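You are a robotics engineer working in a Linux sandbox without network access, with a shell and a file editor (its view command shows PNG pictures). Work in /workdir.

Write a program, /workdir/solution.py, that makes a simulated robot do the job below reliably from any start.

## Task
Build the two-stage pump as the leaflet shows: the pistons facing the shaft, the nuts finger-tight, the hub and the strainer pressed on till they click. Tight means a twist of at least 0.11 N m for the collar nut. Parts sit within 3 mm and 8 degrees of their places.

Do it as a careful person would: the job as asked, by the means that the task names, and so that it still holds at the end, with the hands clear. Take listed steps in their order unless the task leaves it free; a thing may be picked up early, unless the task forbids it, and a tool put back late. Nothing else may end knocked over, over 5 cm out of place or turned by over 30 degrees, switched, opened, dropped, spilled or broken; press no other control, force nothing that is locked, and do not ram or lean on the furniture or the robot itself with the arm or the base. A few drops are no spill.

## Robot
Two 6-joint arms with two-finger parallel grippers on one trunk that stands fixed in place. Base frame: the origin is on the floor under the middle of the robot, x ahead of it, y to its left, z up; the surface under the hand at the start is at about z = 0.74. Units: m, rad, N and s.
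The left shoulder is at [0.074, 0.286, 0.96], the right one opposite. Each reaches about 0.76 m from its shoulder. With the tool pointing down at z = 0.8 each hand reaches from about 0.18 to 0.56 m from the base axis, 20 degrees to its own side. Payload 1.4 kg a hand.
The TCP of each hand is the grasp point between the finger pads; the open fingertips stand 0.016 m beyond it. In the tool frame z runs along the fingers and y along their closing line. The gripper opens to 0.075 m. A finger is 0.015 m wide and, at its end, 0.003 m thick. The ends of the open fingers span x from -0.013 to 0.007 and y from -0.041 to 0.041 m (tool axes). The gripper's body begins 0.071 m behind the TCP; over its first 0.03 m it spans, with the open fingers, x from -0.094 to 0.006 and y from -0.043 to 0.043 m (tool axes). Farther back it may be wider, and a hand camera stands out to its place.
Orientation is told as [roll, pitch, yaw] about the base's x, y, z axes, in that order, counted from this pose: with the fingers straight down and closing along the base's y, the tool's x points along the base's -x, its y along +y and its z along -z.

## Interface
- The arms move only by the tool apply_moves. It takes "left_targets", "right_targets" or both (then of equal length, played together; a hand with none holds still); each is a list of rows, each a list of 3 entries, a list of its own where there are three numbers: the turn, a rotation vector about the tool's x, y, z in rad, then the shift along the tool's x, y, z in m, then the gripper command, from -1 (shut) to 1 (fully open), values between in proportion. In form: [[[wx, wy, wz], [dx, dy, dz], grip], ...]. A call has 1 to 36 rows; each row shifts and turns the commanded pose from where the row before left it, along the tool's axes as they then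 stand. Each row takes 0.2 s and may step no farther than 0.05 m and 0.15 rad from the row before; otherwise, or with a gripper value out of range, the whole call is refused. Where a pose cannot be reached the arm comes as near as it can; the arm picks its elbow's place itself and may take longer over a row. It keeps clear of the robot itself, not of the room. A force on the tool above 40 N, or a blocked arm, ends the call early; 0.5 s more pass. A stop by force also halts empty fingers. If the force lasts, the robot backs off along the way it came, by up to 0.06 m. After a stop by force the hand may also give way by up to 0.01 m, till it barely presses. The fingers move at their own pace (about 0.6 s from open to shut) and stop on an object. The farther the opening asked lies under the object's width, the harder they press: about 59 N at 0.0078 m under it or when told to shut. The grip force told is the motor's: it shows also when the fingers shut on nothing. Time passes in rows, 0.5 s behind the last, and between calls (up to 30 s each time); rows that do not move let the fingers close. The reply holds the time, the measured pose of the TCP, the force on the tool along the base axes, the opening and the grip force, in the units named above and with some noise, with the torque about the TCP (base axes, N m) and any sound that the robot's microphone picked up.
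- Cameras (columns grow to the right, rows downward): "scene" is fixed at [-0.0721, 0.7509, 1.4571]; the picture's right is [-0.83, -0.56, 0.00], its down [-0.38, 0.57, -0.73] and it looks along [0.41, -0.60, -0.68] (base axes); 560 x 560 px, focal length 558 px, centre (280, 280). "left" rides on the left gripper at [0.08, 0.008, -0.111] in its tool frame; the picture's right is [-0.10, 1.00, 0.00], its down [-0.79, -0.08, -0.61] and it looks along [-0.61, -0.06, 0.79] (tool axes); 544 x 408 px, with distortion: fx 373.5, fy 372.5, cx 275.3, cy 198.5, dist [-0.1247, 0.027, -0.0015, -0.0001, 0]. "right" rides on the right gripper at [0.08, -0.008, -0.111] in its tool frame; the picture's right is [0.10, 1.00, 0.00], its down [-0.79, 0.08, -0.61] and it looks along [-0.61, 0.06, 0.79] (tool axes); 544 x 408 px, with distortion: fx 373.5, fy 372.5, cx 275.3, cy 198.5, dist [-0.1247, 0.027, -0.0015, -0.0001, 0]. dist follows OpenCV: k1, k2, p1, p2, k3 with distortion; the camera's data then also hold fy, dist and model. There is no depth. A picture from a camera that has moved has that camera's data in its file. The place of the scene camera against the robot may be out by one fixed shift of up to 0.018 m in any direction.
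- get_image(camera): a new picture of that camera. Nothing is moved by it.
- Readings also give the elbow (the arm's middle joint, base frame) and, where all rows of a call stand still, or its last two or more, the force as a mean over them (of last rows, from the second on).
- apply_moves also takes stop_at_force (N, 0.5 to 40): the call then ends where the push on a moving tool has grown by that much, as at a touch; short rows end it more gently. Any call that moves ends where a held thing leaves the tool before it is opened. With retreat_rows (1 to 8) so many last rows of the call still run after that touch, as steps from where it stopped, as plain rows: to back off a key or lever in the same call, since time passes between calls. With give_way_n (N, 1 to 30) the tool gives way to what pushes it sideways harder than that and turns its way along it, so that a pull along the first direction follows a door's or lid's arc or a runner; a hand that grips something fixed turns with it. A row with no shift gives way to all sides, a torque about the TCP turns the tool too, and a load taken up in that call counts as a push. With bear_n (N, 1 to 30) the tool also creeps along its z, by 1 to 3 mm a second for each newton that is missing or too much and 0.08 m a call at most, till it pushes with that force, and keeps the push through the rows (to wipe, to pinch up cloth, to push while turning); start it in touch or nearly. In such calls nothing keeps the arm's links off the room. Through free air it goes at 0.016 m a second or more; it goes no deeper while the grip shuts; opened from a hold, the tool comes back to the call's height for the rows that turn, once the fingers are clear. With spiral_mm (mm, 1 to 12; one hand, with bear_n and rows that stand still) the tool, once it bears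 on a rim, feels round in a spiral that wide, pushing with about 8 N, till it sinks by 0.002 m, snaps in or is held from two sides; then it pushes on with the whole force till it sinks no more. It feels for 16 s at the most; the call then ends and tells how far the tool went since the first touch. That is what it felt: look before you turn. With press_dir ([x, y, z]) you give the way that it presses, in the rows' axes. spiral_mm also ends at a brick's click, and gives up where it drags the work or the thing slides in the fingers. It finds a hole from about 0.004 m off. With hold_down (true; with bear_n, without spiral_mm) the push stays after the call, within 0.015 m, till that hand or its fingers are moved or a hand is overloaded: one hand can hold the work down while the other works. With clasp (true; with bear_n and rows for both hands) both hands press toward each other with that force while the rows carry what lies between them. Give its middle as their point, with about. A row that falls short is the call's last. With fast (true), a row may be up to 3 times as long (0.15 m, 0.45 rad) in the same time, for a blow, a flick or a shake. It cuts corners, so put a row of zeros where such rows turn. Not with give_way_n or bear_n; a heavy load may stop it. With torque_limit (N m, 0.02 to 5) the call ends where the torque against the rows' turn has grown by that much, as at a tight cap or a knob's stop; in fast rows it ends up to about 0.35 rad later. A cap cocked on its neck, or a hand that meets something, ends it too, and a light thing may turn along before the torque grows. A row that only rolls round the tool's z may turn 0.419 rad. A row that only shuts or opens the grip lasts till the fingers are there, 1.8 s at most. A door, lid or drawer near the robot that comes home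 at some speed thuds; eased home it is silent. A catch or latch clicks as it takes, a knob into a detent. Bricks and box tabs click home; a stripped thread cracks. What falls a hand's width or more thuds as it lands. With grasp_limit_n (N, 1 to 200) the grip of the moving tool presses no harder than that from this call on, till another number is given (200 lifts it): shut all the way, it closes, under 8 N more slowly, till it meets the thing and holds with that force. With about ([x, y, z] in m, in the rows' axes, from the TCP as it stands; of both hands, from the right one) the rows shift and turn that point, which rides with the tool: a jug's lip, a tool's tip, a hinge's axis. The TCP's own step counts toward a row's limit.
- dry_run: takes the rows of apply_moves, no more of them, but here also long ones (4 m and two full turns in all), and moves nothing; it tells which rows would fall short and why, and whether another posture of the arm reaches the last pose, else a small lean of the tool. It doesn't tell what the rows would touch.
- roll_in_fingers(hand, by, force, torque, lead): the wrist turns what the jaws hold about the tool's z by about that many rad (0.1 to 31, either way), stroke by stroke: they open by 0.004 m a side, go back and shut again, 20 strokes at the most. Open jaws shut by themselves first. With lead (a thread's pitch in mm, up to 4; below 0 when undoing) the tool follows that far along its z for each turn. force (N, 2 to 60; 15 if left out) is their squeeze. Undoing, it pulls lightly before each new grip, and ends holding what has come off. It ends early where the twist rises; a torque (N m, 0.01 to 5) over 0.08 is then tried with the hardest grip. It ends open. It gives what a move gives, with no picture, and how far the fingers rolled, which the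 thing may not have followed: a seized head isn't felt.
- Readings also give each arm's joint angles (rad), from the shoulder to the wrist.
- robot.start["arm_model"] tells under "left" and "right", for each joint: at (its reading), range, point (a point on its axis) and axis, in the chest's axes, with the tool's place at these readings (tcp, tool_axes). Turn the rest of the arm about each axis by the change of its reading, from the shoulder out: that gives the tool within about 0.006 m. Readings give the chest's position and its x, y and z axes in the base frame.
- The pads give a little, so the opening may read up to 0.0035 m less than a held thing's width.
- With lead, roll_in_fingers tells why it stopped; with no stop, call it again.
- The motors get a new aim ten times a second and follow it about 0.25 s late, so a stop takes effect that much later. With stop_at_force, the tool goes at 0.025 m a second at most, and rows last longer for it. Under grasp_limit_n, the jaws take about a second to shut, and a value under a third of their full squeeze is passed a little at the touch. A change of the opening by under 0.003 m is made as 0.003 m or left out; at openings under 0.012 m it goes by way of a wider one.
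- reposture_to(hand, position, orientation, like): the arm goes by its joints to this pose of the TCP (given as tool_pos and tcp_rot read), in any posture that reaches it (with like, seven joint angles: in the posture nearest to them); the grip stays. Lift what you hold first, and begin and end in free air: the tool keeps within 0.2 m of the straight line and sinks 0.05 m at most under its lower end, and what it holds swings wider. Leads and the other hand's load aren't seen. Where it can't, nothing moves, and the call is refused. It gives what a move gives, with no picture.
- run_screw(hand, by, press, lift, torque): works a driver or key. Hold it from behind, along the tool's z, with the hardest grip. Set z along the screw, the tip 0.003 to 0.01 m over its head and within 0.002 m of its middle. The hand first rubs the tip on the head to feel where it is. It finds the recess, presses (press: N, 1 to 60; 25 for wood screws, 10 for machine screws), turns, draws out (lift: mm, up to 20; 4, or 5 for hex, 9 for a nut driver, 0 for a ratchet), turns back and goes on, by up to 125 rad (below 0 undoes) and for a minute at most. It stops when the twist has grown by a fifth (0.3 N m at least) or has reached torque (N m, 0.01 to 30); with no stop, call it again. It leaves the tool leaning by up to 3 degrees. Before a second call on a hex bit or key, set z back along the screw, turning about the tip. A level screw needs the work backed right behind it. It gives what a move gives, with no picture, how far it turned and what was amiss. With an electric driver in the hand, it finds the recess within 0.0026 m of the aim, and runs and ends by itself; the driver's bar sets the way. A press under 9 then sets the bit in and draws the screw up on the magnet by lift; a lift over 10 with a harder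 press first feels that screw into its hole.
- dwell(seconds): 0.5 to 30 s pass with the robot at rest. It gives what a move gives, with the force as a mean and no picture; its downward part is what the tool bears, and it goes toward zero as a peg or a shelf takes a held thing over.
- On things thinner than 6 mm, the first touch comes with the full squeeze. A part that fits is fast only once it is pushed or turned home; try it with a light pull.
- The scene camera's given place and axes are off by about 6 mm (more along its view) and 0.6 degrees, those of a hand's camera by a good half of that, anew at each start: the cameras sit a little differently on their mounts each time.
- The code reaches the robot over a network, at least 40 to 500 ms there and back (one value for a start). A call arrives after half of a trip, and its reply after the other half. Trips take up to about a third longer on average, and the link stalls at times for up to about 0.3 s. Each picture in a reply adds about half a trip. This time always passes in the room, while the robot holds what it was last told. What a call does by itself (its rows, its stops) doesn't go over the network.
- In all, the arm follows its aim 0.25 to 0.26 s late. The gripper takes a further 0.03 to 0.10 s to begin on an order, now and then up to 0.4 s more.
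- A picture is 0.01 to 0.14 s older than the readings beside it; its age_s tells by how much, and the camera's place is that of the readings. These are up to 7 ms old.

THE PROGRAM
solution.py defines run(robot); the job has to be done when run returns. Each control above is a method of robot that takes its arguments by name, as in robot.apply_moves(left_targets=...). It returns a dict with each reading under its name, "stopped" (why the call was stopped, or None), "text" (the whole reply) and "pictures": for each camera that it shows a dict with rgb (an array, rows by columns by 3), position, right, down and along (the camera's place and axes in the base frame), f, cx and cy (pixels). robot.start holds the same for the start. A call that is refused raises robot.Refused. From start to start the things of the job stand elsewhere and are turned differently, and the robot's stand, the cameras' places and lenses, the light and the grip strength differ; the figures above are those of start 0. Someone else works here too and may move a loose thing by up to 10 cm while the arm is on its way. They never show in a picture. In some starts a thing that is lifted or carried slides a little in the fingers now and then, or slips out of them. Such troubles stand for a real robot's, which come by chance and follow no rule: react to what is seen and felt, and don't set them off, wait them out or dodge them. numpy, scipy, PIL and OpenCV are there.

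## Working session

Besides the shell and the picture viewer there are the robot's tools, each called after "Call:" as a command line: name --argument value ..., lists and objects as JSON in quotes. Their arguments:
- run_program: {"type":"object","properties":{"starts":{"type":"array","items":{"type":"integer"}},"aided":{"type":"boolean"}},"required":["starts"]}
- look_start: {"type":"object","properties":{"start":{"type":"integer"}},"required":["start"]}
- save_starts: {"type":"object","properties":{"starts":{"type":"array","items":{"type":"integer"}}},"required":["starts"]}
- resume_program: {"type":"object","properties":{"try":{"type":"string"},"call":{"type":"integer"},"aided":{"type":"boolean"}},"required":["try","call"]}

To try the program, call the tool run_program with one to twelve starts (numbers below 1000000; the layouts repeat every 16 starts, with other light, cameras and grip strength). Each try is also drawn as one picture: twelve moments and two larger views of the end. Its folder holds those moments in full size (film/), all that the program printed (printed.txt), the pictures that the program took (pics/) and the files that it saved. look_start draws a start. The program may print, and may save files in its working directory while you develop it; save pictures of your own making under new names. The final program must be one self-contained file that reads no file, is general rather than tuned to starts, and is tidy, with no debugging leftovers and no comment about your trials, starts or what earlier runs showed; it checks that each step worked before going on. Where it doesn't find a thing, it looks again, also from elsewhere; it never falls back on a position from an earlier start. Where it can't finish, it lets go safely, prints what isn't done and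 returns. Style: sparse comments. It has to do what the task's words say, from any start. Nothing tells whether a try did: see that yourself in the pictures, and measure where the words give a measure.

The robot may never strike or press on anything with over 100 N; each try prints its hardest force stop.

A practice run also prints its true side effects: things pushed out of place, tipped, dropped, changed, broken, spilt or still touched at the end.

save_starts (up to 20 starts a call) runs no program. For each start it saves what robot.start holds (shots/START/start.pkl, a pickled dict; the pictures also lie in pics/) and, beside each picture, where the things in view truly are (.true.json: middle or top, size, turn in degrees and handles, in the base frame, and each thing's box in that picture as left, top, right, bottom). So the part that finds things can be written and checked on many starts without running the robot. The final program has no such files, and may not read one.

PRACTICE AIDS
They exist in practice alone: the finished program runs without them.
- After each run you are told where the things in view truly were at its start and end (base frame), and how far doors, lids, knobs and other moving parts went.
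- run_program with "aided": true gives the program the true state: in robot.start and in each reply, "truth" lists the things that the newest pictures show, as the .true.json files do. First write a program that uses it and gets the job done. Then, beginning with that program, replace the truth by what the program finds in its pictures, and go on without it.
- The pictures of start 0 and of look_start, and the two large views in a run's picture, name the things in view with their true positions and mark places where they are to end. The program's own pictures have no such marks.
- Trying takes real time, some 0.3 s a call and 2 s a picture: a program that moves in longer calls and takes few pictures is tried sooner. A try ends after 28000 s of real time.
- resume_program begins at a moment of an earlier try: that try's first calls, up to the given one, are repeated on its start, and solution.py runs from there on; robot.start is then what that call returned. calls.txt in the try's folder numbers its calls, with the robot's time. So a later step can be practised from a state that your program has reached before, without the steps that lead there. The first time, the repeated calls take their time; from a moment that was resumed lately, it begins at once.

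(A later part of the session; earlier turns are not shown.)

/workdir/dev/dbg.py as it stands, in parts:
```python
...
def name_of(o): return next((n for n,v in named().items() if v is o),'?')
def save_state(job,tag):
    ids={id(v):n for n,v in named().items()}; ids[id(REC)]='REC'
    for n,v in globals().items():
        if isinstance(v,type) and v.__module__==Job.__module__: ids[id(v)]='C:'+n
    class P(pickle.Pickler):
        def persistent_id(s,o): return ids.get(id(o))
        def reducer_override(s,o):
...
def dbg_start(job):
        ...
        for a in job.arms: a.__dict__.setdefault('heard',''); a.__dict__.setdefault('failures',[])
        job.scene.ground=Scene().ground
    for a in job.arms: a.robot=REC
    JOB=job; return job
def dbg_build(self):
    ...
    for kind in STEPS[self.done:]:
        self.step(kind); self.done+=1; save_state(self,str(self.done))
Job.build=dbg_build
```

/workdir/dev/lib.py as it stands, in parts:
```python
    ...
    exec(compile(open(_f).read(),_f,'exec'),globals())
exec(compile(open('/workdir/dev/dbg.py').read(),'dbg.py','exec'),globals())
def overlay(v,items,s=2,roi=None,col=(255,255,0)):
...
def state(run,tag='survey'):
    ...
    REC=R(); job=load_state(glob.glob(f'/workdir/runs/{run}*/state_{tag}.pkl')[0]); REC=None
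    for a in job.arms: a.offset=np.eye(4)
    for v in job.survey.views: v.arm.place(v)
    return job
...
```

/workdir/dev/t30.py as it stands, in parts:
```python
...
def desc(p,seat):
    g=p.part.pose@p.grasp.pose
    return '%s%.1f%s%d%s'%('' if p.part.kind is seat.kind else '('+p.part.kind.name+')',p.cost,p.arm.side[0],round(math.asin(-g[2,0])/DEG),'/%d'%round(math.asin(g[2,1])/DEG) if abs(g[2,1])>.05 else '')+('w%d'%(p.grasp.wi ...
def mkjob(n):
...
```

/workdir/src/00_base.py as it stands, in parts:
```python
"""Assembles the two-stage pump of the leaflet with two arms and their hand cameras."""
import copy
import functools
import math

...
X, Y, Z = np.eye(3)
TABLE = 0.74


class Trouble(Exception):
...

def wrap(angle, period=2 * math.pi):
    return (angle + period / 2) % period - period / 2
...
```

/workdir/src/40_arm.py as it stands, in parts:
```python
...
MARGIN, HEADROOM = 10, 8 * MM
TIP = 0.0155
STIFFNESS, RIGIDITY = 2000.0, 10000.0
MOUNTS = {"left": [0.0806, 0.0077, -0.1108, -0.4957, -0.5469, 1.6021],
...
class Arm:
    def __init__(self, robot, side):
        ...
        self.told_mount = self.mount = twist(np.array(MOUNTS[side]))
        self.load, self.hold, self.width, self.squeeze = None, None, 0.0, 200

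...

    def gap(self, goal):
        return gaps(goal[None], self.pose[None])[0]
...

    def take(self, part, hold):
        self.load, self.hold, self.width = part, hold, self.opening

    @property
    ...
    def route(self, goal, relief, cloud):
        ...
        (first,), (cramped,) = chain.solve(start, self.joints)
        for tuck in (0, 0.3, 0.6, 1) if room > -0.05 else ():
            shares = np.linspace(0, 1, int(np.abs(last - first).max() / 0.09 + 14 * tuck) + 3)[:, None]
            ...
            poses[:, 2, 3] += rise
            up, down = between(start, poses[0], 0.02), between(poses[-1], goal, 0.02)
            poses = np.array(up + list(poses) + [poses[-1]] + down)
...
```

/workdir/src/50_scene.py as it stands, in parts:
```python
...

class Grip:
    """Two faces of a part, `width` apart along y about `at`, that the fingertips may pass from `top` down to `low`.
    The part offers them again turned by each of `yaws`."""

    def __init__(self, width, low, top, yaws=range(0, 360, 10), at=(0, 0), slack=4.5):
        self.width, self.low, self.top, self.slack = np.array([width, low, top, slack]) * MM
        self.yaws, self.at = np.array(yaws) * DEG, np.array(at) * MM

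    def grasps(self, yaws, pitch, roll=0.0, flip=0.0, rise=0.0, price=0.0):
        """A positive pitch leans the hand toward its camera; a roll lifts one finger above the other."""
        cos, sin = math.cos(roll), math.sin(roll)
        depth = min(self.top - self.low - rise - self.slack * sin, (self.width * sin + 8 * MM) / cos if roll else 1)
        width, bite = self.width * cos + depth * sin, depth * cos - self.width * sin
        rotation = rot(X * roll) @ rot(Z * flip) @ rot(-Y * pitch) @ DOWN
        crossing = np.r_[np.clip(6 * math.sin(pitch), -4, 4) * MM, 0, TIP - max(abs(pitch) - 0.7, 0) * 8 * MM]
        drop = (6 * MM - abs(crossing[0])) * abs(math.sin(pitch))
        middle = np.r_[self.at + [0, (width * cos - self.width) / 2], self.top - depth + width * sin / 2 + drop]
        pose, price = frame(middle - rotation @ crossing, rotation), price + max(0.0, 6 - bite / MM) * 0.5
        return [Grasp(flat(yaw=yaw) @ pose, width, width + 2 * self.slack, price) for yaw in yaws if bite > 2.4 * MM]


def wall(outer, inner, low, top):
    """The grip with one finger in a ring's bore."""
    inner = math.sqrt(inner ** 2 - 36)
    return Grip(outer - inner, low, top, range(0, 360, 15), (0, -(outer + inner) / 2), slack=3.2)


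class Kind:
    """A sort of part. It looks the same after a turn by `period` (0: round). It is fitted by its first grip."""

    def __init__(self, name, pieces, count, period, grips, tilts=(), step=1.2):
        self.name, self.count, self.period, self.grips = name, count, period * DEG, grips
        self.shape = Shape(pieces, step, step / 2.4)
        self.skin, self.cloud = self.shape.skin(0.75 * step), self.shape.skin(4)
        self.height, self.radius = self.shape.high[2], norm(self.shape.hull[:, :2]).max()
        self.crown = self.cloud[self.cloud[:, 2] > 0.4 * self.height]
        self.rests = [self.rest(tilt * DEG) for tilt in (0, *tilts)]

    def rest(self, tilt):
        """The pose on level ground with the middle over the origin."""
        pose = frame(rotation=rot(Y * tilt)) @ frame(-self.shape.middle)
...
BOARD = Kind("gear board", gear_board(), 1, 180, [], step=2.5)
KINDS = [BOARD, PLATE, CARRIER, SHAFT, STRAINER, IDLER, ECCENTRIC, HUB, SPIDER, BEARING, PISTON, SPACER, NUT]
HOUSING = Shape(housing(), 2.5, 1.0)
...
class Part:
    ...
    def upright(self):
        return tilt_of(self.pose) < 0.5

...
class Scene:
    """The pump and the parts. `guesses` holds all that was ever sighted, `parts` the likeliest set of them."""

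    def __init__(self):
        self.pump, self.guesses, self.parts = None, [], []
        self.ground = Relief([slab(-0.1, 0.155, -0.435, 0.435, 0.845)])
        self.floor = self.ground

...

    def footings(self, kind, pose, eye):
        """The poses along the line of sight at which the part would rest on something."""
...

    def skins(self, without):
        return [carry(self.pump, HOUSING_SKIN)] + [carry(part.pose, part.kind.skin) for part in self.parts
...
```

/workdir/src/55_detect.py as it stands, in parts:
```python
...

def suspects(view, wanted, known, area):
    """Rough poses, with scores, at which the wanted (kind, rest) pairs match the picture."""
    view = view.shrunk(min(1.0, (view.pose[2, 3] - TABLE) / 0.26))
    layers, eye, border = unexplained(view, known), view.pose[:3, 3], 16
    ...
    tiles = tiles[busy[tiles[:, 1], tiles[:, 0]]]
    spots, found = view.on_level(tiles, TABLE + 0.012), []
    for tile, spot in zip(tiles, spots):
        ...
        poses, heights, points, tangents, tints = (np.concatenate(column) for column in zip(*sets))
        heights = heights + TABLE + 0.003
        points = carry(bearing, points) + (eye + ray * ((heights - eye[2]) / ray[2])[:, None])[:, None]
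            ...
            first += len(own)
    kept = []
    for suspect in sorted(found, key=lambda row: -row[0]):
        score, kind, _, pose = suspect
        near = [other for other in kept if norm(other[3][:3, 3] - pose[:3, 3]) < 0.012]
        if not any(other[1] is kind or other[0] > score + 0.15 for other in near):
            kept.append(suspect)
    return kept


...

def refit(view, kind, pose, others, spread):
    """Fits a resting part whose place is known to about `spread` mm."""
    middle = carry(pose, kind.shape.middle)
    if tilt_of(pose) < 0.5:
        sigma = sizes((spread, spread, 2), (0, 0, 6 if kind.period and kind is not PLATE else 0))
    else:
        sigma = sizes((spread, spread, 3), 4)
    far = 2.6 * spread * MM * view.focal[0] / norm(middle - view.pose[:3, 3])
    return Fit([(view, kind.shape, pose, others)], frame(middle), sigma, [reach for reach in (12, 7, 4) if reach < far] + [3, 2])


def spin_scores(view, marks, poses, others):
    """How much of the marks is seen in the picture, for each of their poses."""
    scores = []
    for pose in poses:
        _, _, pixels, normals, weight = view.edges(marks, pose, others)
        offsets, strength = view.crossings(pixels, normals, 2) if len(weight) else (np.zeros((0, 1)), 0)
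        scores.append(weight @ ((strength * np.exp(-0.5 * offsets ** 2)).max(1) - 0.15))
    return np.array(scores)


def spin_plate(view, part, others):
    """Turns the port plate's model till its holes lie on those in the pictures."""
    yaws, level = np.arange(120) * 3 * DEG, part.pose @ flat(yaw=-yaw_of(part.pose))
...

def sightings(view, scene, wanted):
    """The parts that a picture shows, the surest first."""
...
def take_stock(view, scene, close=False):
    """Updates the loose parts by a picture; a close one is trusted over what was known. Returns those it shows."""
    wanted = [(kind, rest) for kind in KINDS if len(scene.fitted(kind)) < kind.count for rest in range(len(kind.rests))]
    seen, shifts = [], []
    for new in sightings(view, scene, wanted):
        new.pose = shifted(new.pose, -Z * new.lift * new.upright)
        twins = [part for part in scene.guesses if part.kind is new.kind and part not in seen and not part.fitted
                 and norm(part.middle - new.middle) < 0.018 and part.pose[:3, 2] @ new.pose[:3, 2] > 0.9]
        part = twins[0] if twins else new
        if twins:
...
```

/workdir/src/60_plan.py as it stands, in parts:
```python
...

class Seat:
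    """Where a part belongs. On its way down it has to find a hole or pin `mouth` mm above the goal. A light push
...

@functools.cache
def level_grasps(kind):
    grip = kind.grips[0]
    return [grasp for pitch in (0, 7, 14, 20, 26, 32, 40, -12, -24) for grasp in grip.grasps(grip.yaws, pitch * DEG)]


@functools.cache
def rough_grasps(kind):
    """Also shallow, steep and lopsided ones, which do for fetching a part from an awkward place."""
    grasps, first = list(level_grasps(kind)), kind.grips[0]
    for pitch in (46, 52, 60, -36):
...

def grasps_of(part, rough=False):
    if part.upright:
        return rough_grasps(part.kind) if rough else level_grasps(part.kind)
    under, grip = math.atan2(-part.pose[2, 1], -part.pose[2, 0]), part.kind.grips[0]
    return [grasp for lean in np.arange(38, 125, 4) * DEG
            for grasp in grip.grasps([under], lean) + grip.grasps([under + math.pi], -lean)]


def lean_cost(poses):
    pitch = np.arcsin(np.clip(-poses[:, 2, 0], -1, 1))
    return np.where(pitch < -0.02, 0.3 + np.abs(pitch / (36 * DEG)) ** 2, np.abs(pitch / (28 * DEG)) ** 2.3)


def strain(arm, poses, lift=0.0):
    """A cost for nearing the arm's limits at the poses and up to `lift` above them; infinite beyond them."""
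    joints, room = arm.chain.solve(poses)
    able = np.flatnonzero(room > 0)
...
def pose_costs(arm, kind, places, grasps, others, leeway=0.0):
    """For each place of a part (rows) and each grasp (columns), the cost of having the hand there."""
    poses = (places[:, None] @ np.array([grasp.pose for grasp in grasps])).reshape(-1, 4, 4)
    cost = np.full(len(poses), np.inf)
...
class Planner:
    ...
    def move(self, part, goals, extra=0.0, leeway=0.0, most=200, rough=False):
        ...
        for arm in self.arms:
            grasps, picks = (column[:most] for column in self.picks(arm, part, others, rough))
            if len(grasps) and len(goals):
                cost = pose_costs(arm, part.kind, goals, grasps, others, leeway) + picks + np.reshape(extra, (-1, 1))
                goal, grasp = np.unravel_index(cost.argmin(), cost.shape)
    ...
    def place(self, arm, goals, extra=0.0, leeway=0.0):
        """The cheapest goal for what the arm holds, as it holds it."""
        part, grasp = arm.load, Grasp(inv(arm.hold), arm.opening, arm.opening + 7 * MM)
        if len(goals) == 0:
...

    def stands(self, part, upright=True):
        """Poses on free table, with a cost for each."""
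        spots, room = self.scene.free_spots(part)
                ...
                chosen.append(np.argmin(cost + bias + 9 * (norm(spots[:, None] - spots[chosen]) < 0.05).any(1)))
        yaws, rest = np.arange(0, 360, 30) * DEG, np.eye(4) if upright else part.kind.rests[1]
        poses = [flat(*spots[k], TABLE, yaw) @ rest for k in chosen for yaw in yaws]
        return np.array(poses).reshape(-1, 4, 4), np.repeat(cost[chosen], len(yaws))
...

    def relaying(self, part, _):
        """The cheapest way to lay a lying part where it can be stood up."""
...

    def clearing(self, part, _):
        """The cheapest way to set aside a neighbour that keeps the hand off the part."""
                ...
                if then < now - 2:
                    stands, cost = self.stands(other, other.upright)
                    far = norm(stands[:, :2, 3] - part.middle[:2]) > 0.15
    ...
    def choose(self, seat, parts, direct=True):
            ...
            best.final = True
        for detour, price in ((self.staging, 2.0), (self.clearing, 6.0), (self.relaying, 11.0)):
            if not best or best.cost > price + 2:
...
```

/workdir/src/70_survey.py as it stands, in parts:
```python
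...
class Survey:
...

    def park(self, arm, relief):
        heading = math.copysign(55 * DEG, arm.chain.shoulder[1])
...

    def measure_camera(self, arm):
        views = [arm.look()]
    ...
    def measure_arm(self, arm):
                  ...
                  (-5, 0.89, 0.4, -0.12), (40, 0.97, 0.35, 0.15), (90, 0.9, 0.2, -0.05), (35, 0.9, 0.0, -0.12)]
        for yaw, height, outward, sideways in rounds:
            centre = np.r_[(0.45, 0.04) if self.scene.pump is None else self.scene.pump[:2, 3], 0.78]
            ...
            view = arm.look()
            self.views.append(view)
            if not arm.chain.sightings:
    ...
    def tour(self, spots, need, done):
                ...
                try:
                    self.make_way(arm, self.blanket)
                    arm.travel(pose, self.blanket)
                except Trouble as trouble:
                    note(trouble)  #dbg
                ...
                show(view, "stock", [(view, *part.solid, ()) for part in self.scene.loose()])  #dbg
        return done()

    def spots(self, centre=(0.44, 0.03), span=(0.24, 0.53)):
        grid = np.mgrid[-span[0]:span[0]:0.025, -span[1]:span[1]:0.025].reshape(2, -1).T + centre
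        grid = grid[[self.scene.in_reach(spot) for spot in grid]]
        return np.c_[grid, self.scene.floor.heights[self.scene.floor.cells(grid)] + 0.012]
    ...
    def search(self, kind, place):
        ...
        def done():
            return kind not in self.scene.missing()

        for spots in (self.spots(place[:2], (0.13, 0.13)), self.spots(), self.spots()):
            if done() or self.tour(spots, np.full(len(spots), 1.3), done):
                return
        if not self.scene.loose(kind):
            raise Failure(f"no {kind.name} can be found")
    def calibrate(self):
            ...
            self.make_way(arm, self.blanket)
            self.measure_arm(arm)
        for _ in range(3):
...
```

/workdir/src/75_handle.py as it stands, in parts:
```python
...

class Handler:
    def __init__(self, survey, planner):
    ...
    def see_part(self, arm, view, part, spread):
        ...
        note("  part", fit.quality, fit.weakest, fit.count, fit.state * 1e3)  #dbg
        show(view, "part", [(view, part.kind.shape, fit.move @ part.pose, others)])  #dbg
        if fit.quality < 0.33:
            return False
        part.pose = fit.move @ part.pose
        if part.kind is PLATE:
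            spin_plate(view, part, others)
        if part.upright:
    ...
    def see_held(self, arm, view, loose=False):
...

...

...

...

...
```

```bash
cd /workdir && cp -r src tmp/src_022 && cd dev && cat > e1.py <<'E'
from ed import *
# ---- frames
sub('00_base.py','''def wrap(angle''','''def righted(pose, tilt=0.0):
    """The pose's rotation, turned the shortest way till its z axis has that tilt."""
    axis = np.cross(Z, pose[:3, 2]) if tilt_of(pose) < 2.8 else np.cross(pose[:3, 1], pose[:3, 2]) * [1, 1, 0]
    return rot(unit(axis) * (tilt - tilt_of(pose))) @ pose[:3, :3]


def wrap(angle''')
# ---- grips, kinds
span('50_scene.py','class Grip:','KINDS = [','''class Grip:
    """Two faces of a part, `width` apart along y about `at`, that the fingertips may pass from `top` down to `low`.
    The part offers them again turned by each of `yaws`. With `bore`, one of the faces lies in a hole."""

    def __init__(self, width, low, top, yaws=range(0, 360, 10), at=(0, 0), slack=4.5, bore=False):
        self.width, self.low, self.top, self.slack = np.array([width, low, top, slack]) * MM
        self.yaws, self.at, self.bore = np.array(yaws) * DEG, np.array(at) * MM, bore

    def grasps(self, yaws, pitch, roll=0.0, flip=0.0, rise=0.0, price=0.0):
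        """A positive pitch leans the hand toward its camera; a roll lifts one finger above the other."""
        cos, sin = math.cos(roll), math.sin(roll)
        depth = min(self.top - self.low - rise - self.slack * sin, (self.width * sin + 8 * MM) / cos if roll else 1)
        width, bite = self.width * cos + depth * sin, depth * cos - self.width * sin
        if bite < 2.4 * MM or self.bore and (pitch < 0 or roll):
            return []
        rotation = rot(X * roll) @ rot(Z * flip) @ rot(-Y * pitch) @ DOWN
        crossing = np.r_[np.clip(6 * math.sin(pitch), -4, 4) * MM, 0, TIP - max(abs(pitch) - 0.7, 0) * 8 * MM]
        drop = (6 * MM - abs(crossing[0])) * abs(math.sin(pitch))
        centring = self.bore * TAPER * depth / 2 * (pitch / 0.6 - 1) * math.cos(flip)
        middle = np.r_[self.at + [centring, (width * cos - self.width) / 2], self.top - depth + width * sin / 2 + drop]
        pose, price = frame(middle - rotation @ crossing, rotation), price + max(0.0, 6 - bite / MM) * 0.5
        return [Grasp(flat(yaw=yaw) @ pose, width, width + 2 * self.slack, price) for yaw in yaws]

    def side_grasps(self, down):
        """For a part on its side, in whose frame `down` points down; the fingers close about level."""
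        grasps = []
        for yaw in self.yaws[np.abs(polar(1.0, self.yaws + math.pi / 2) @ down[:2]) < 0.25]:
            line = rot(Z * yaw) @ Y
            along = unit(down - line * (down @ line))
            for closing in (line, -line)[:1 if len(self.yaws) > 30 else 2]:
                for pitch in np.arange(-50, 58, 6) * DEG:
                    rotation = rot(-closing * pitch) @ np.c_[np.cross(closing, along), closing, along]
                    for height in np.linspace(self.low + 2 * MM, self.top - 4 * MM, 3):
                        for bite, price in ((8 * MM, 1.0), (4.5 * MM, 1.7)):
                            place = rot(Z * yaw) @ np.r_[self.at, height] - rotation @ [5 * MM * math.sin(pitch), 0, TIP - bite]
                            grasps.append(Grasp(frame(place, rotation), self.width, self.width + 2 * self.slack,
                                                price + 6 * abs(down @ line)))
        return grasps


def wall(outer, inner, low, top):
    """The grip with one finger in a ring's bore, which takes only so much of the finger's widening end."""
    depth = min(top - low, (1.6 * inner - 11.8) / TAPER)
    inner = math.sqrt(inner ** 2 - (5.9 + TAPER * depth / 2) ** 2)
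    return Grip(outer - inner, top - depth, top, range(0, 360, 15), (0, -(outer + inner) / 2), 2.8, True)


class Kind:
    """A sort of part. It looks the same after a turn by `period` (0: round). It is fitted by its first grip.
    It may be found `lying` at a tilt, and after a fall at any tilt up to `tumble`, on the sides given by `spins`."""

    def __init__(self, name, pieces, count, period, grips, lying=0, tumble=180, spins=(0,), step=1.2):
        self.name, self.count, self.period, self.grips = name, count, period * DEG, grips
        self.shape = Shape(pieces, step, step / 2.4)
        self.skin, self.cloud = self.shape.skin(0.75 * step), self.shape.skin(4)
        self.height, self.radius = self.shape.high[2], norm(self.shape.hull[:, :2]).max()
        self.crown = self.cloud[self.cloud[:, 2] > 0.4 * self.height]
        usual = [(0, 0)] + [(lying, spins[0])] * (lying > 0)
        others = [(tilt, spin) for tilt in range(18, tumble + 1, 18) for spin in spins[:1 if tilt == 180 else None]]
        self.usual = len(usual)
        self.rests = [self.rest(rot(Y * tilt * DEG) @ rot(Z * spin * DEG)) for tilt, spin in usual + others]

    def rest(self, rotation):
        """The pose on level ground with the middle over the origin."""
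        pose = frame(rotation=rotation) @ frame(-self.shape.middle)
        return shifted(pose, -Z * carry(pose, self.shape.hull)[:, 2].min())


IDLER = Kind("idler gear", gear() + rod(6, 20, 41.5, 1.5, GREY), 1, 36,
             [Grip(12, 26, 40), Grip(34.5, 13, 23.4, range(0, 360, 12))], spins=[18])
SHAFT = Kind("drive shaft", shaft(), 1, 36, [Grip(15, 62, 87)], lying=98, tumble=126, spins=[18])
PLATE = Kind("port plate", port_plate(), 1, 360, [Grip(37, 9, 17.6), wall(18.4, 11.8, 8, 17.6)], tumble=36)
ECCENTRIC = Kind("eccentric bearing", bearing(20, 16.4, 12.6, 9.85, 13.8, WARM), 1, 0,
                 [Grip(40, 3, 13.8), wall(20, 9.85, 1, 13.8)], tumble=90)
PISTON = Kind("piston element", piston(), 3, 360,
              [Grip(24, 11, 25.7, (0, 180), (-1, 0)), Grip(39.1, 10, 22, (90,), (0, 5.1))], spins=(90, 270, 0, 180))
CARRIER = Kind("bearing carrier", carrier(), 1, 120, [Grip(43, 10, 19), wall(21.4, 17.85, 8.5, 19)],
               tumble=54, spins=(0, 30, 60, 90))
NUT = Kind("collar nut", nut(), 3, 60, [Grip(13, 7, 16, range(30, 360, 60)), Grip(14, 5, 16, range(0, 180, 15))])
BEARING = Kind("shaft bearing", bearing(17.5, 14.8, 10.5, 7.7, 10.8, GREY), 1, 0, [Grip(35, 4.4, 10.8)], tumble=90)
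SPACER = Kind("bronze spacer", [Prism(circle(11.9), 0, 9.7, WARM, rims=(0.6, 1)), hole(circle(7.8), 0, 9.7, rims=(0.3, 1))],
              1, 0, [Grip(24, 2.5, 9.7)], tumble=90)
HUB = Kind("coupling hub", hub(), 1, 120, [Grip(40, 3.5, 13), Grip(8.7, 14, 24, (90, 210, 330), (0, -15.3), 3.5)],
           spins=(0, 30, 60, 90))
STRAINER = Kind("suction strainer", strainer(), 1, 0, [Grip(35, 30, 52)], lying=90)
SPIDER = Kind("drive spider", spider(), 1, 60,
              [Grip(40, 3.5, 10.3, range(0, 360, 60)), Grip(6.3, 0.5, 10.3, range(30, 360, 60), (18, 0), 3)],
              tumble=90, spins=(0, 30))
BOARD = Kind("gear board", gear_board(), 1, 180, [], tumble=0, step=2.5)
''')
sub('50_scene.py','return tilt_of(self.pose) < 0.5','return tilt_of(self.pose) < LEVEL')
sub('00_base.py','TABLE = 0.74\n','TABLE = 0.74\nLEVEL = 6 * DEG\n')
sub('40_arm.py','TIP = 0.0155\n','TIP, TAPER = 0.0155, 0.886\n')
# ---- scene
sub('50_scene.py','''the likeliest set of them."""

    def __init__(self):
        self.pump, self.guesses, self.parts = None, [], []
''','''the likeliest set of them.
    Parts of the `astray` kinds may lie on anything and in any way."""

    def __init__(self):
        self.pump, self.guesses, self.parts, self.astray = None, [], [], set()
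''')
span('50_scene.py','    def footings(','    def skins(','''    def lose(self, part):
        self.guesses = [other for other in self.guesses if other.kind is not part.kind or other in self.parts]
        part.belief, part.fitted = 0, False
        self.sort_out()

    def floor_for(self, kind):
        if kind in self.astray and kind is not BOARD:
            return Relief(self.skins(self.loose(kind)), self.ground)
        return self.ground if kind is BOARD else self.floor

    def footings(self, kind, pose, eye, floor):
        """The poses along the line of sight at which the part would rest on the floor."""
        middle, level = carry(pose, kind.shape.middle), tilt_of(pose) < LEVEL
        foot = carry(pose, kind.shape.hull)[:, 2].min()
        slide = (eye - middle) / (eye - middle)[2]
        track = middle + slide * (TABLE - foot + np.arange(0, 0.1, 0.002))[:, None]
        reach = np.vstack([np.zeros(2), polar(kind.radius * 0.8, turns(90))])[:5 if kind in self.astray else 1]
        heights = np.unique(floor.heights[floor.cells(track[:, None, :2] + reach)].round(3))
        last = 0.0
        for height in heights if level else np.r_[TABLE, heights]:
            placed = shifted(pose, slide * (height - foot))
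            cloud = carry(placed, kind.cloud)
            gap = cloud[:, 2] - floor.heights[floor.cells(cloud)]
            borne = abs(floor.heights[floor.cells(carry(placed, kind.shape.middle))] - height) < MM
            if kind in self.astray or not level:
                borne = (np.abs(gap) < 2 * MM).mean() > 0.1 if level else gap.min() < 6 * MM
            if borne and (gap < -4 * MM).mean() < 0.1 and height > last + (2 if level else 7) * MM:
                last = height
                yield placed

''')
# ---- detection
sub('55_detect.py','def suspects(view, wanted, known, area):\n    """Rough poses, with scores, at which the wanted (kind, rest) pairs match the picture."""\n    view = view.shrunk(min(1.0, (view.pose[2, 3] - TABLE) / 0.26))',
 'def suspects(view, wanted, known, area, level=TABLE):\n    """Rough poses about that level, with scores, at which the wanted (kind, rest) pairs match the picture."""\n    view = view.shrunk(min(1.0, (view.pose[2, 3] - level) / 0.26))')
sub('55_detect.py','view.on_level(tiles, TABLE + 0.012), []','view.on_level(tiles, level + 0.012), []')
sub('55_detect.py','heights + TABLE + 0.003','heights + level + 0.003')
sub('55_detect.py','''        score, kind, _, pose = suspect
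        near = [other for other in kept if norm(other[3][:3, 3] - pose[:3, 3]) < 0.012]
        if not any(other[1] is kind or other[0] > score + 0.15 for other in near):
            kept.append(suspect)
    return kept
''','''        score, kind, rest, pose = suspect
        middle = carry(pose, kind.shape.middle)
        near = [other for other in kept if norm(carry(other[3], other[1].shape.middle) - middle) < 0.014]
        odd = rest >= kind.usual
        if odd and (sum(other[2] >= other[1].usual for other in kept) > 11 or sum(other[1] is kind for other in near) > 3):
            continue
        if not any(other[1:3] == (kind, rest) or other[0] > score + 0.15 for other in near):
            kept.append(suspect)
    return kept
''')
span('55_detect.py','def refit(','def spin_scores(','''def refit(view, kind, pose, others, spread):
    """Fits a resting part whose place is known to about `spread` mm."""
    about = frame(carry(pose, kind.shape.middle))
    far = 2.6 * spread * MM * view.focal[0] / norm(about[:3, 3] - view.pose[:3, 3])
    reaches = [reach for reach in (12, 7, 4) if reach < far] + [3, 2]
    if tilt_of(pose) < LEVEL:
        sigma = sizes((spread, spread, 2), (0, 0, 6 if kind.period and kind is not PLATE else 0))
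        return Fit([(view, kind.shape, pose, others)], about, sigma, reaches)
    sigma, best = sizes((spread, spread, 3), 6), None
    for spin in turns(72 if kind is SHAFT else 360):
        fit = Fit([(view, kind.shape, pose @ flat(yaw=spin), others)], about, sigma, [max(reaches[0], 6), *reaches[1:]])
        fit.move = fit.move @ pose @ flat(yaw=spin) @ inv(pose)
        best = fit if best is None or fit.quality > best.quality else best
    for _ in range(2 if best.quality > 0.22 else 0):
        fit = best_fit([(view, kind.shape, best.move @ pose, others)], about, sigma, (4, 3, 2), scatter(sizes(1.5, 3), 7))
        gain, fit.move = fit.quality - best.quality, fit.move @ best.move
        best = fit
        if gain < 0.03:
            break
    return best


''')
span('55_detect.py','def sightings(','    kept = []\n    for part in sorted(found','''def candidates(view, scene):
    """Kinds and rough poses for the loose parts in a picture."""
    kinds = [kind for kind in KINDS if len(scene.fitted(kind)) < kind.count]
    astray = [(kind, rest) for kind in kinds if kind in scene.astray for rest in range(len(kind.rests))]
    found = suspects(view, [(kind, rest) for kind in kinds for rest in range(kind.usual)], scene.fixed(), scene.in_reach)
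    if astray:
        known = scene.solids([part for part in scene.loose() if part.kind in scene.astray and not (part.upright and part.belief > 3)])
        found += suspects(view, astray, known, scene.in_reach)
        for level in TABLE + np.array([0.045, 0.08]):
            found += suspects(view, astray, known, lambda spot: scene.floor.grown(15)[scene.floor.cells(spot)] > level - 0.02, level)
    for _, kind, _, rough in found:
        yield kind, rough
        if kind is PISTON and tilt_of(rough) < LEVEL or kind is STRAINER and abs(rough[2, 2]) < 0.1:
            yield kind, turned(rough, Z * math.pi, carry(rough, X * -1.5 * MM if kind is PISTON else kind.shape.middle))


def sightings(view, scene):
    """The loose parts that a picture shows, the surest first."""
    known, found, eye, floor_for = scene.fixed(), [], view.pose[:3, 3], functools.cache(scene.floor_for)
    for kind, rough in candidates(view, scene):
        for placed in scene.footings(kind, rough, eye, floor_for(kind)):
            fit = refit(view, kind, placed, known, 2)
            part = Part(kind, fit.move @ placed)
            part.lift, part.range = fit.state[2], norm(part.middle - eye)
            part.belief = (min(fit.quality, fit.weakest + 0.12) - 0.25) * math.sqrt(min(fit.count, 500)) / 5
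            if tilt_of(placed) > LEVEL:
                part.belief *= 0.85 * (not part.upright)
            if part.belief > 0.25:
                part.belief *= min(1, 1.4 * tint_match(view, kind, part.pose, known)) ** 2
                found += [part] * bool(part.belief > 0.25)
''')
sub('55_detect.py','''    wanted = [(kind, rest) for kind in KINDS if len(scene.fitted(kind)) < kind.count for rest in range(len(kind.rests))]
    seen, shifts = [], []
    for new in sightings(view, scene, wanted):''','''    seen, shifts = [], []
    for new in sightings(view, scene):''')
sub('55_detect.py','''        twins = [part for part in scene.guesses if part.kind is new.kind and part not in seen and not part.fitted
                 and norm(part.middle - new.middle) < 0.018 and part.pose[:3, 2] @ new.pose[:3, 2] > 0.9]''',
'''        twins = [part for part in scene.guesses if part.kind is new.kind and part not in seen and not part.fitted
                 and norm(part.middle - new.middle) < 0.018 and part.pose[:3, 2] @ new.pose[:3, 2] > 0.9
                 and part.upright == new.upright]''')
# ---- planner
span('60_plan.py','@functools.cache\ndef level_grasps','@functools.cache\ndef rough_grasps','''@functools.cache
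def level_grasps(kind):
    grip, grasps = kind.grips[0], []
    for pitch in PITCHES + [-12, -24]:
        grasps += grip.grasps(grip.yaws, pitch * DEG)
        grasps += grip.grasps(grip.yaws, pitch * DEG, rise=5 * MM, price=0.4) * (kind is PISTON)
    return grasps


''')
sub('60_plan.py','class Seat:','PITCHES = [0, 7, 14, 20, 25, 29, 33, 40]\nBARE = Relief()\n\n\nclass Seat:')
span('60_plan.py','def grasps_of(','def lean_cost','''def grasps_of(part, rough=False):
    if part.upright:
        return rough_grasps(part.kind) if rough else level_grasps(part.kind)
    if tilt_of(part.pose) < 30 * DEG:
        return rough_grasps(part.kind)
    grasps = [grasp for grip in part.kind.grips if not grip.bore for grasp in grip.side_grasps(-part.pose[2, :3])]
    own = Relief([carry(part.pose, part.kind.skin)])
    free = crowding(part.pose @ poses_of(grasps), [grasp.opening + MM for grasp in grasps], own) < np.inf
    return [grasp for grasp, able in zip(grasps, free) if able] + rough_grasps(part.kind) * (tilt_of(part.pose) < 1)


def poses_of(grasps):
    return np.array([grasp.pose for grasp in grasps]).reshape(-1, 4, 4)


''')
sub('60_plan.py','poses = (places[:, None] @ np.array([grasp.pose for grasp in grasps])).reshape(-1, 4, 4)','poses = (places[:, None] @ poses_of(grasps)).reshape(-1, 4, 4)')
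sub('60_plan.py','''            grasps, picks = (column[:most] for column in self.picks(arm, part, others, rough))
            if len(grasps) and len(goals):
''','''            grasps, picks = self.picks(arm, part, others, rough)
            if len(grasps) and len(goals):
                ends = goals[0] @ poses_of(grasps)
                best = np.argsort(picks + lean_cost(ends) + crowding(ends, [grasp.opening for grasp in grasps], BARE))[:most]
                grasps, picks = [grasps[k] for k in best], picks[best]
''')
sub('60_plan.py','''    def stands(self, part, upright=True):
        """Poses on free table, with a cost for each."""''','''    def stands(self, part, tilt=0.0):
        """Poses on free table at that tilt, with a cost for each."""''')
sub('60_plan.py','''        yaws, rest = np.arange(0, 360, 30) * DEG, np.eye(4) if upright else part.kind.rests[1]
''','''        yaws, rest = turns(30), part.kind.rest(righted(part.pose, tilt) if tilt else np.eye(3))
''')
span('60_plan.py','    def relaying(','    def clearing(','''    def tipping(self, part, _):
        """The cheapest way to turn a tumbled part so far that it will fall on toward upright."""
        tilt = tilt_of(part.pose) - 70 * DEG
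        if tilt > (0.6 if part.kind in (SHAFT, STRAINER) else 0.1):
            return self.move(part, *self.stands(part, tilt), most=24)
        return None

    def relaying(self, part, _):
        """The cheapest way to lay a lying part where it is easier to stand up."""
        if tilt_of(part.pose) < 30 * DEG:
            return None
        (stands, cost), others = self.stands(part, tilt_of(part.pose)), self.scene.relief([part])
        grasps = grasps_of(Part(part.kind, stands[0])) if len(stands) else []
        righting = [grasps[k] for k in np.argsort(poses_of(grasps)[:, 2, 2])[:40:4]]
        if not righting:
            return None
        cost += np.min([pose_costs(arm, part.kind, stands, righting, others).min(1) for arm in self.arms], 0)
        return self.move(part, stands, cost, most=24)

''')
sub('60_plan.py','self.stands(other, other.upright)','self.stands(other, tilt_of(other.pose) * (not other.upright))')
sub('60_plan.py','((self.staging, 2.0), (self.clearing, 6.0), (self.relaying, 11.0))','((self.staging, 2.0), (self.clearing, 6.0), (self.tipping, 8.0), (self.relaying, 16.0))')
# ---- route
span('40_arm.py','        for tuck in (0, 0.3, 0.6, 1) if room','            up, down = between','''        ways = [(0, 16, 0.018), (0.3, 16, 0.018)] + [(tuck, MARGIN, HEADROOM) for tuck in (0, 0.3, 0.6, 1)]
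        for tuck, margin, headroom in ways if room > -0.05 else ():
            shares = np.linspace(0, 1, int(np.abs(last - first).max() / 0.09 + 14 * tuck) + 3)[:, None]
            joints = first + (last - first) * shares
            joints[:, 1:5] += tuck * np.sin(math.pi * shares) * ([0.25, 1.45, 1.2, 1.57] - joints[:, 1:5])
            readings = chain.nominal(joints)[0]
            poses = chain.warp(joints) @ readings @ chain.tool
            poses[0], poses[-1] = start, goal
            beside, above, _ = trunk_gaps(readings)
            rise = np.maximum(relief.rise(poses, cloud, margin), np.where(beside < 0.012, -above, -1).max(1))
            heights = poses[:, 2, 3].copy()
            lowest = np.r_[heights[0], np.full(len(heights) - 2, heights[[0, -1]].min()), heights[-1]]
            heights = np.maximum(maximum_filter1d(heights + rise + headroom, 3), lowest if self.load else heights)
            for k in range(len(heights)):
                heights = np.maximum(heights, heights[k] - 0.025 * np.abs(np.arange(len(heights)) - k))
            poses[:, 2, 3] = heights
''')
sub('40_arm.py','''    def take(self, part, hold):
        self.load, self.hold, self.width = part, hold, self.opening
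''','''    def take(self, part, hold, slack):
        self.load, self.hold, self.width, self.slack = part, hold, self.opening, slack
''')
sub('40_arm.py','self.load, self.hold, self.width, self.squeeze = None, None, 0.0, 200','self.load, self.hold, self.width, self.slack, self.squeeze = None, None, 0.0, 0.0, 200')
sub('40_arm.py','''    def gap(self, goal):''','''    def rise(self, height):
        """Goes straight up, as far as the arm reaches."""
        aims = np.array(between(self.aim, shifted(self.aim, Z * height), 0.01))
        able = np.cumprod(self.chain.solve(inv(self.offset) @ aims, self.joints)[1] > -0.09).astype(bool)
        if able.any():
            self.move(aims[able][::-2][::-1])

    def gap(self, goal):''')
E
python e1.py && cd .. && ./mk dbg && grep -h "fitted" runs/022_start0/log.txt runs/021_start14/log.txt | awk '{print $3,$4,$5,$6}' | sort | awk '{k=$1" "$2; a[k]=a[k]" "$3} END{for(k in a) print k, a[k]}' | cut -c1-250
```

```text
2576 lines
port plate  0.658
bronze spacer  0.493 0.543
bearing carrier  0.606
piston element  0.619 0.635 0.642
drive shaft  0 0 0 0.000597 0.37 0.391 0.426 0.436 0.443 0.457 0.475 0.481 0.496 0.497 0.513 0.516 0.516 0.535 0.576 0.59
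eccentric bearing  0.511
idler gear  0.576 0.608 0.621 0.659
suction strainer  0.564 0.598
coupling hub  0.499 0.507 0.521 0.528 0.539 0.569 0.577 0.582
collar nut  0.536 0.544 0.545 0.547 0.555 0.557 0.563 0.564 0.573 0.583 0.584 0.585 0.585 0.59 0.596 0.601 0.603 0.612 0.615 0.62 0.62 0.629 0.647 0.653 0.661 0.67 0.683
```

```bash
cd /workdir/dev && cat > e2.py <<'E'
from ed import *
sub('00_base.py','import copy\nimport functools\n','import contextlib\nimport copy\nimport functools\n')
sub('40_arm.py','''    def take(self, part, hold, slack):
        self.load, self.hold, self.width, self.slack = part, hold, self.opening, slack
''','''    def take(self, part, hold, passing):
        self.load, self.hold, self.width, self.passing = part, hold, self.opening, min(passing, self.opening + 8 * MM)
''')
sub('40_arm.py','self.width, self.slack, self.squeeze','self.width, self.passing, self.squeeze')
sub('60_plan.py','Grasp(inv(arm.hold), arm.opening, arm.opening + 7 * MM)','Grasp(inv(arm.hold), arm.width, arm.passing - MM)')
# ---- survey
sub('70_survey.py','''    def park(self, arm, relief):''','''    def cover(self):
        """Heights that also clear the parts whose places aren't known."""
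        return self.blanket if self.scene.pump is None else Relief(self.scene.skins(()), self.blanket)

    def park(self, arm, relief):''')
sub('70_survey.py','''    def measure_camera(self, arm):''','''    def visit(self, arm, pose):
        """The view from a tool pose, or None if the arm can't get there."""
        for known in (False, True)[:1 + bool(self.scene.parts)]:
            with contextlib.suppress(Trouble):
                relief = self.scene.relief() if known else self.cover()
                self.make_way(arm, relief)
                arm.travel(pose, relief)
                return arm.look()
        return None

    def peek(self, arm, point, yaw, height, outward=0.0, sideways=0.0):
        poses = np.array([gaze(arm, point, height, leaning(heading_of(arm, point), yaw * DEG, outward + more, sideways))
                          for more in np.arange(0, 0.5, 0.05)])
        able = np.flatnonzero(arm.chain.solve(poses)[1] > 0.05)
        return self.visit(arm, poses[able[0]]) if len(able) else None

    def measure_camera(self, arm):''')
span('70_survey.py','        for yaw, height, outward, sideways in rounds:','            self.views.append(view)','''        for stance in rounds:
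            view = self.peek(arm, np.r_[(0.45, 0.04) if self.scene.pump is None else self.scene.pump[:2, 3], 0.78], *stance)
            if not view:
                continue
''')
span('70_survey.py','''                try:
                    self.make_way(arm, self.blanket)
                    arm.travel(pose, self.blanket)''','        return done()','''                if view := self.visit(arm, pose):
                    self.locate(arm, view)
                    take_stock(view, self.scene)
                    show(view, "stock", [(view, *part.solid, ()) for part in self.scene.loose()])  #dbg
''')
sub('70_survey.py','''        for _ in range(3):
            if self.tour(spots, need, lambda: not scene.missing()):
                break
            note("missing", [kind.name for kind in scene.missing()])  #dbg
            need = np.full(len(spots), 0.9)
''','''        for attempt in range(3):
            scene.astray = set(scene.missing() if attempt > 1 else ())
            if self.tour(spots, need, lambda: not scene.missing()):
                break
            note("missing", [kind.name for kind in scene.missing()])  #dbg
            need = np.full(len(spots), 0.9)
''')
sub('70_survey.py','''            return kind not in self.scene.missing()

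        for spots in (self.spots(place[:2], (0.13, 0.13)), self.spots(), self.spots()):
''','''            return kind not in self.scene.missing()

        self.scene.astray.add(kind)
        note("SEARCH", kind.name, place)  #dbg
        for spots in (self.spots(place[:2], (0.08, 0.08)), self.spots(place[:2], (0.15, 0.15)), self.spots(), self.spots()):
''')
sub('70_survey.py','''            if done() or self.tour(spots,''','''            if done() or len(spots) and self.tour(spots,''')
sub('70_survey.py','''        grid = grid[[self.scene.in_reach(spot) for spot in grid]]''','''        grid = grid[np.array([self.scene.in_reach(spot) for spot in grid])]''')
sub('70_survey.py','''            self.make_way(arm, self.blanket)
            self.measure_arm(arm)''','''            self.measure_arm(arm)''')
# ---- handler
sub('75_handle.py','''class Handler:''','''def squash(tool, middle, share):
    """How rubber gives way between the fingers."""
    about = frame(middle, tool[:3, :3])
    return about @ np.diag([1 + share / 2, 1 - share, 1, 1]) @ inv(about)


class Handler:''')
sub('75_handle.py','''        sights = [(view, kind.shape, pose, self.survey.nearby(arm, view, [part]))]
        spin = 2 if kind.period else 0
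        fit = Fit(sights, about, sizes((1.2, 0.4, 1.2), (0.3, 0.8, spin)), (5, 3, 2))
''','''        others, spin, fits = self.survey.nearby(arm, view, [part]), 2 if kind.period else 0, []
        for share in (0, 0.04, 0.08) if kind is SPIDER else (0,):
            sights = [(view, kind.shape, squash(view.tool, carry(pose, kind.shape.middle), share) @ pose, others)]
            fits.append((Fit(sights, about, sizes((1.2, 0.4, 1.2), (0.3, 0.8, spin)), (5, 3, 2)), sights))
        note("  squash", [pair[0].quality for pair in fits]) if kind is SPIDER else 0  #dbg
        fit, sights = max(fits, key=lambda pair: pair[0].quality)
''')
sub('75_handle.py','part.pose, sights[0][3] + [(PLATE_BOSS','part.pose, others + [(PLATE_BOSS')
sub('75_handle.py','part.pose, sights[0][3])])  #dbg','part.pose, others)])  #dbg')
sub('75_handle.py','''        part.pose = fit.move @ part.pose
        if part.kind is PLATE:
            spin_plate(view, part, others)
        if part.upright:
''','''        upright, part.pose = part.upright, fit.move @ part.pose
        if part.kind is PLATE:
            spin_plate(view, part, others)
        if upright:
''')
sub('75_handle.py','''        if part not in seen and not self.see_part(arm, view, part, 5):
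            part.belief = 0
            scene.sort_out()
            self.survey.search(part.kind, part.middle)
            return False
''','''        if part not in scene.parts or part not in seen and not self.see_part(arm, view, part, 5):
            part.belief *= part in seen
            scene.sort_out()
            self.survey.search(part.kind, part.middle)
            return False
''')
sub('75_handle.py','arm.take(part, hold)','arm.take(part, hold, grasp.opening)')
sub('75_handle.py','arm.open(arm.opening + 8 * MM)','arm.open(arm.passing)')
sub('75_handle.py','''        arm.shift(Z * (max(rise, 0) + 8 * MM))
''','''        arm.rise(max(rise, 0) + 8 * MM)
''')
span('75_handle.py','''        part.belief, part.range, part.spins = 5.0''','    def fetch(','''        part.belief, part.range, part.spins = 5.0, 0.3, 0.0
        self.doubt(part) if not part.upright else self.scene.sort_out()

    def doubt(self, part):
        """Notes that a part may have rolled on since it was let go."""
        part.belief = 0.9
        self.scene.astray.add(part.kind)
        self.scene.sort_out()

    def let_go(self, arm):
        """Lowers what the arm holds onto whatever is under it."""
        part = arm.load
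        for _ in range(2):
            arm.press(4, 0.08)
        self.release(arm)
        self.doubt(part)

    def put_aside(self, arm, seat=None):
        """Sets down what the arm holds, upright if it can."""
        part, planner = arm.load, self.planner
        plan = seat and seat.kind is part.kind and planner.place(arm, *planner.stages(part, seat))
        plan = plan or planner.place(arm, *planner.stands(part))
        plan = plan or planner.place(arm, *planner.stands(part, tilt_of(arm.pose @ arm.hold)))
        if plan:
            self.set_down(arm, plan.goal)
        else:
            self.let_go(arm)

''')
sub('75_handle.py','''        self.doubt(part) if not part.upright else self.scene.sort_out()
''','''        self.scene.sort_out()
        if not part.upright:
            self.doubt(part)
''')
sub('75_handle.py','''        """Pushes on a fitted part with the fingertips `width` apart; tells how far above its place it stays."""''','''        """Pushes a fitted part home with the fingertips `width` apart; gives the arm that did."""''')
sub('75_handle.py','''        grasps = [grasp for pitch in (0, 7, 14, 20, 26, 32, 40)
                  for grasp in Grip(width, top, top + 8, slack=0).grasps(turns(15), pitch * DEG)]
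        poses, plans = part.pose @ np.array([grasp.pose for grasp in grasps]), []
''','''        grasps = [grasp for pitch in PITCHES for grasp in Grip(width, top, top + 8, slack=0).grasps(turns(15), pitch * DEG)]
        poses, plans = part.pose @ poses_of(grasps), []
''')
sub('75_handle.py','''        arm.shift(Z * 0.015)
        return height
''','''        arm.rise(0.015)
        if height > 2.5 * MM:
            raise Trouble(f"the {part.kind.name} isn't home")
        return arm

    def inspect(self, part, arm):
        """Looks at a fitted part, from elsewhere if need be; tells whether it has stayed in its place."""
        survey, relief = self.survey, self.scene.relief()
        rise = max(relief.rise(arm.aim[None], hand_cloud(SPAN), 6)[0] + 5 * MM, 0)
        arm.travel(shifted(arm.aim, Z * rise), relief, SPAN)
        for yaw in (None, 0, 50, -50):
            if view := arm.look() if yaw is None else survey.peek(arm, part.middle, yaw, 0.91):
                survey.locate(arm, view)
                if self.see_fitted(arm, view, part):
                    return True
        self.scene.lose(part)
        survey.search(part.kind, part.middle)
        return False
''')
sub('75_handle.py','''                arm.load, part.belief, part.pose = None, 0, arm.pose @ arm.hold
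                self.scene.sort_out()
                self.survey.search(part.kind, part.middle)
''','''                arm.load, part.pose = None, arm.pose @ arm.hold
                self.scene.lose(part)
                arm.rise(0.05)
                self.survey.search(part.kind, part.middle)
''')
sub('75_handle.py','''                arm.shift(Z * (rise + HEADROOM))''','''                arm.rise(rise + HEADROOM)''')
sub('77_nuts.py','for pitch in (0, 7, 14, 20, 26, 32, 40, -12)]','for pitch in PITCHES + [-12]]')
# ---- job
sub('80_job.py','''        self.done = 0
''','''        self.done, self.placed, self.mishaps = 0, None, (Trouble, robot.Refused)
''')
sub('80_job.py','except Trouble as trouble:','except self.mishaps as trouble:')
sub('80_job.py','''SNAPPING = (HUB, STRAINER)
''','''SNAPPING = (HUB, STRAINER)
PUSHES = {BEARING: (22, 12), SPIDER: (8, 14), HUB: (22, 30), STRAINER: (12, 30)}  # fingertips' span (mm), force (N)
''')
sub('80_job.py','''        part.pose, part.fitted = goal, True
''','''        part.pose, part.fitted = goal, True
        self.scene.astray.clear()
''')
span('80_job.py','    def inspect(self, part, arm):','    def build(self):','''    def step(self, kind):
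        """Fits one part; after a mishap it goes on from where things stand."""
        handler, placed, self.placed = self.handler, self.placed, None
        self.placed = part, arm = placed if placed and handler.inspect(*placed) else self.install(kind)
        if kind is NUT:
            Spanner(handler, part, self.scene.on_pump(z=86)[2, 3]).tighten()
        else:
            if kind in PUSHES and not (kind in SNAPPING and arm.clicked):
                arm = handler.push(part, *PUSHES[kind])
            if not handler.inspect(part, arm):
                raise Trouble(f"the {kind.name} isn't in its place")
        self.done, self.placed = self.done + 1, None

''')
sub('80_job.py','''        handler, placed, self.placed = self.handler, self.placed, None
        self.placed = part, arm = placed if placed and handler.inspect(*placed) else self.install(kind)
''','''        handler = self.handler
        if not (self.placed and self.placed[0].fitted and handler.inspect(*self.placed)):
            self.placed = self.install(kind)
        part, arm = self.placed
''')
sub('80_job.py','''            self.step(kind)
            self.done += 1
''','''            self.persist(self.step, kind)
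''')
span('80_job.py','''        for arm in self.arms:
            self.persist(self.survey.park''','def run(','''        for arm in self.arms:
            for way in (self.handler.put_aside, self.handler.let_go):
                if arm.load and arm.holding:
                    with contextlib.suppress(*self.mishaps):
                        way(arm)
            arm.load = None
        for arm in self.arms:
            for relief in [self.survey.cover()] + ([self.scene.relief()] if self.scene.parts else []):
                with contextlib.suppress(*self.mishaps):
                    self.survey.park(arm, relief)


''')
span('80_job.py','''    try:
        job.clear_off()''',None,'''    finally:
        job.clear_off()
''')
sub('dev/dbg.py','self.step(kind); self.done+=1; save_state','self.persist(self.step,kind); save_state')
sub('dev/dbg.py',"        job.scene.ground=Scene().ground\n","        job.scene.ground=Scene().ground; job.scene.__dict__.setdefault('astray',set()); job.placed=None; job.mishaps=(Trouble,REC.Refused)\n")
sub('dev/dbg.py',"def save_state(job,tag):\n","def save_state(job,tag):\n    keep=job.mishaps; job.mishaps=None\n    try: save_state_(job,tag)\n    finally: job.mishaps=keep\ndef save_state_(job,tag):\n")
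sub('dev/lib.py',"    for a in job.arms: a.offset=np.eye(4)\n","    job.scene.__dict__.setdefault('astray',set())\n    for a in job.arms: a.offset=np.eye(4)\n")
sub('dev/t30.py',"'>' if tilt_of(p.goal)<.5 else '~>'","'>' if tilt_of(p.goal)<.1 else '~%d>'%(tilt_of(p.goal)/DEG)")
E
python e2.py && cd .. && ./mk dbg && cd dev && (python t30.py 0 1 2 3 4 5 6 7 > ../tmp/a.txt 2>&1 & python t30.py 8 9 10 11 12 13 14 15 > ../tmp/b.txt 2>&1; wait; cat ../tmp/a.txt ../tmp/b.txt)
```

```text
2630 lines
0 12s ele 3.1l0, nut 5.0r40, spi 8.8l38w6>1.5l14
1 8s 
2 8s ele 3.6r33
3 7s ele 4.0l0w39>0.1l0
4 13s str 4.8r0/20w39>0.1r0
5 10s ele 3.1r0>0.2r0, ele -, nut -
6 14s ele 3.8r0>1.6l25, ele 3.1r0>0.7l14, nut 3.7r33, str 9.1l40>0.1l7, spi 3.4r33
7 11s EARLY collar nut 10.2r24/-20w16>, sha 3.1r25, pla 3.2l29, spi 9.5l38w6>2.1r20
8 25s EARLY collar nut 8.5l26w14>, bea NONE, car 9.6l46>0.4l14, nut 2.6r0>0.5l7, bea 3.4r20>0.4l14, spa 3.1r0>0.7l14, spi 5.5l40
9 15s ele 2.5r0>0.1l0, nut 6.1r26w14>0.4l7, str 9.4r39/10>0.1l7
10 10s sha 3.2l33, ele 3.0r0>0.8l14, nut 3.2r33, nut 3.3r33, nut 9.4r46>0.7l14, spi 3.6r29
11 12s sha 9.6r34>0.1l7, spi 3.0r-12
12 20s gea 8.1r-12/-27w16>0.4r14, sha 19.6l4~90>8.9r34>0.9r20, bea 5.1r0w14>0.9r20, ele 3.8r-24, ele 3.8r29
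13 9s ele 3.1l-12, spa 4.3r33
14 6s ele 3.4r29
15 11s gea 4.7l40, sha 19.6r4~98>12.5r-32>0.4r14, ele 3.1r0>0.9r14, nut 6.3r-14w14>0.8r14
```

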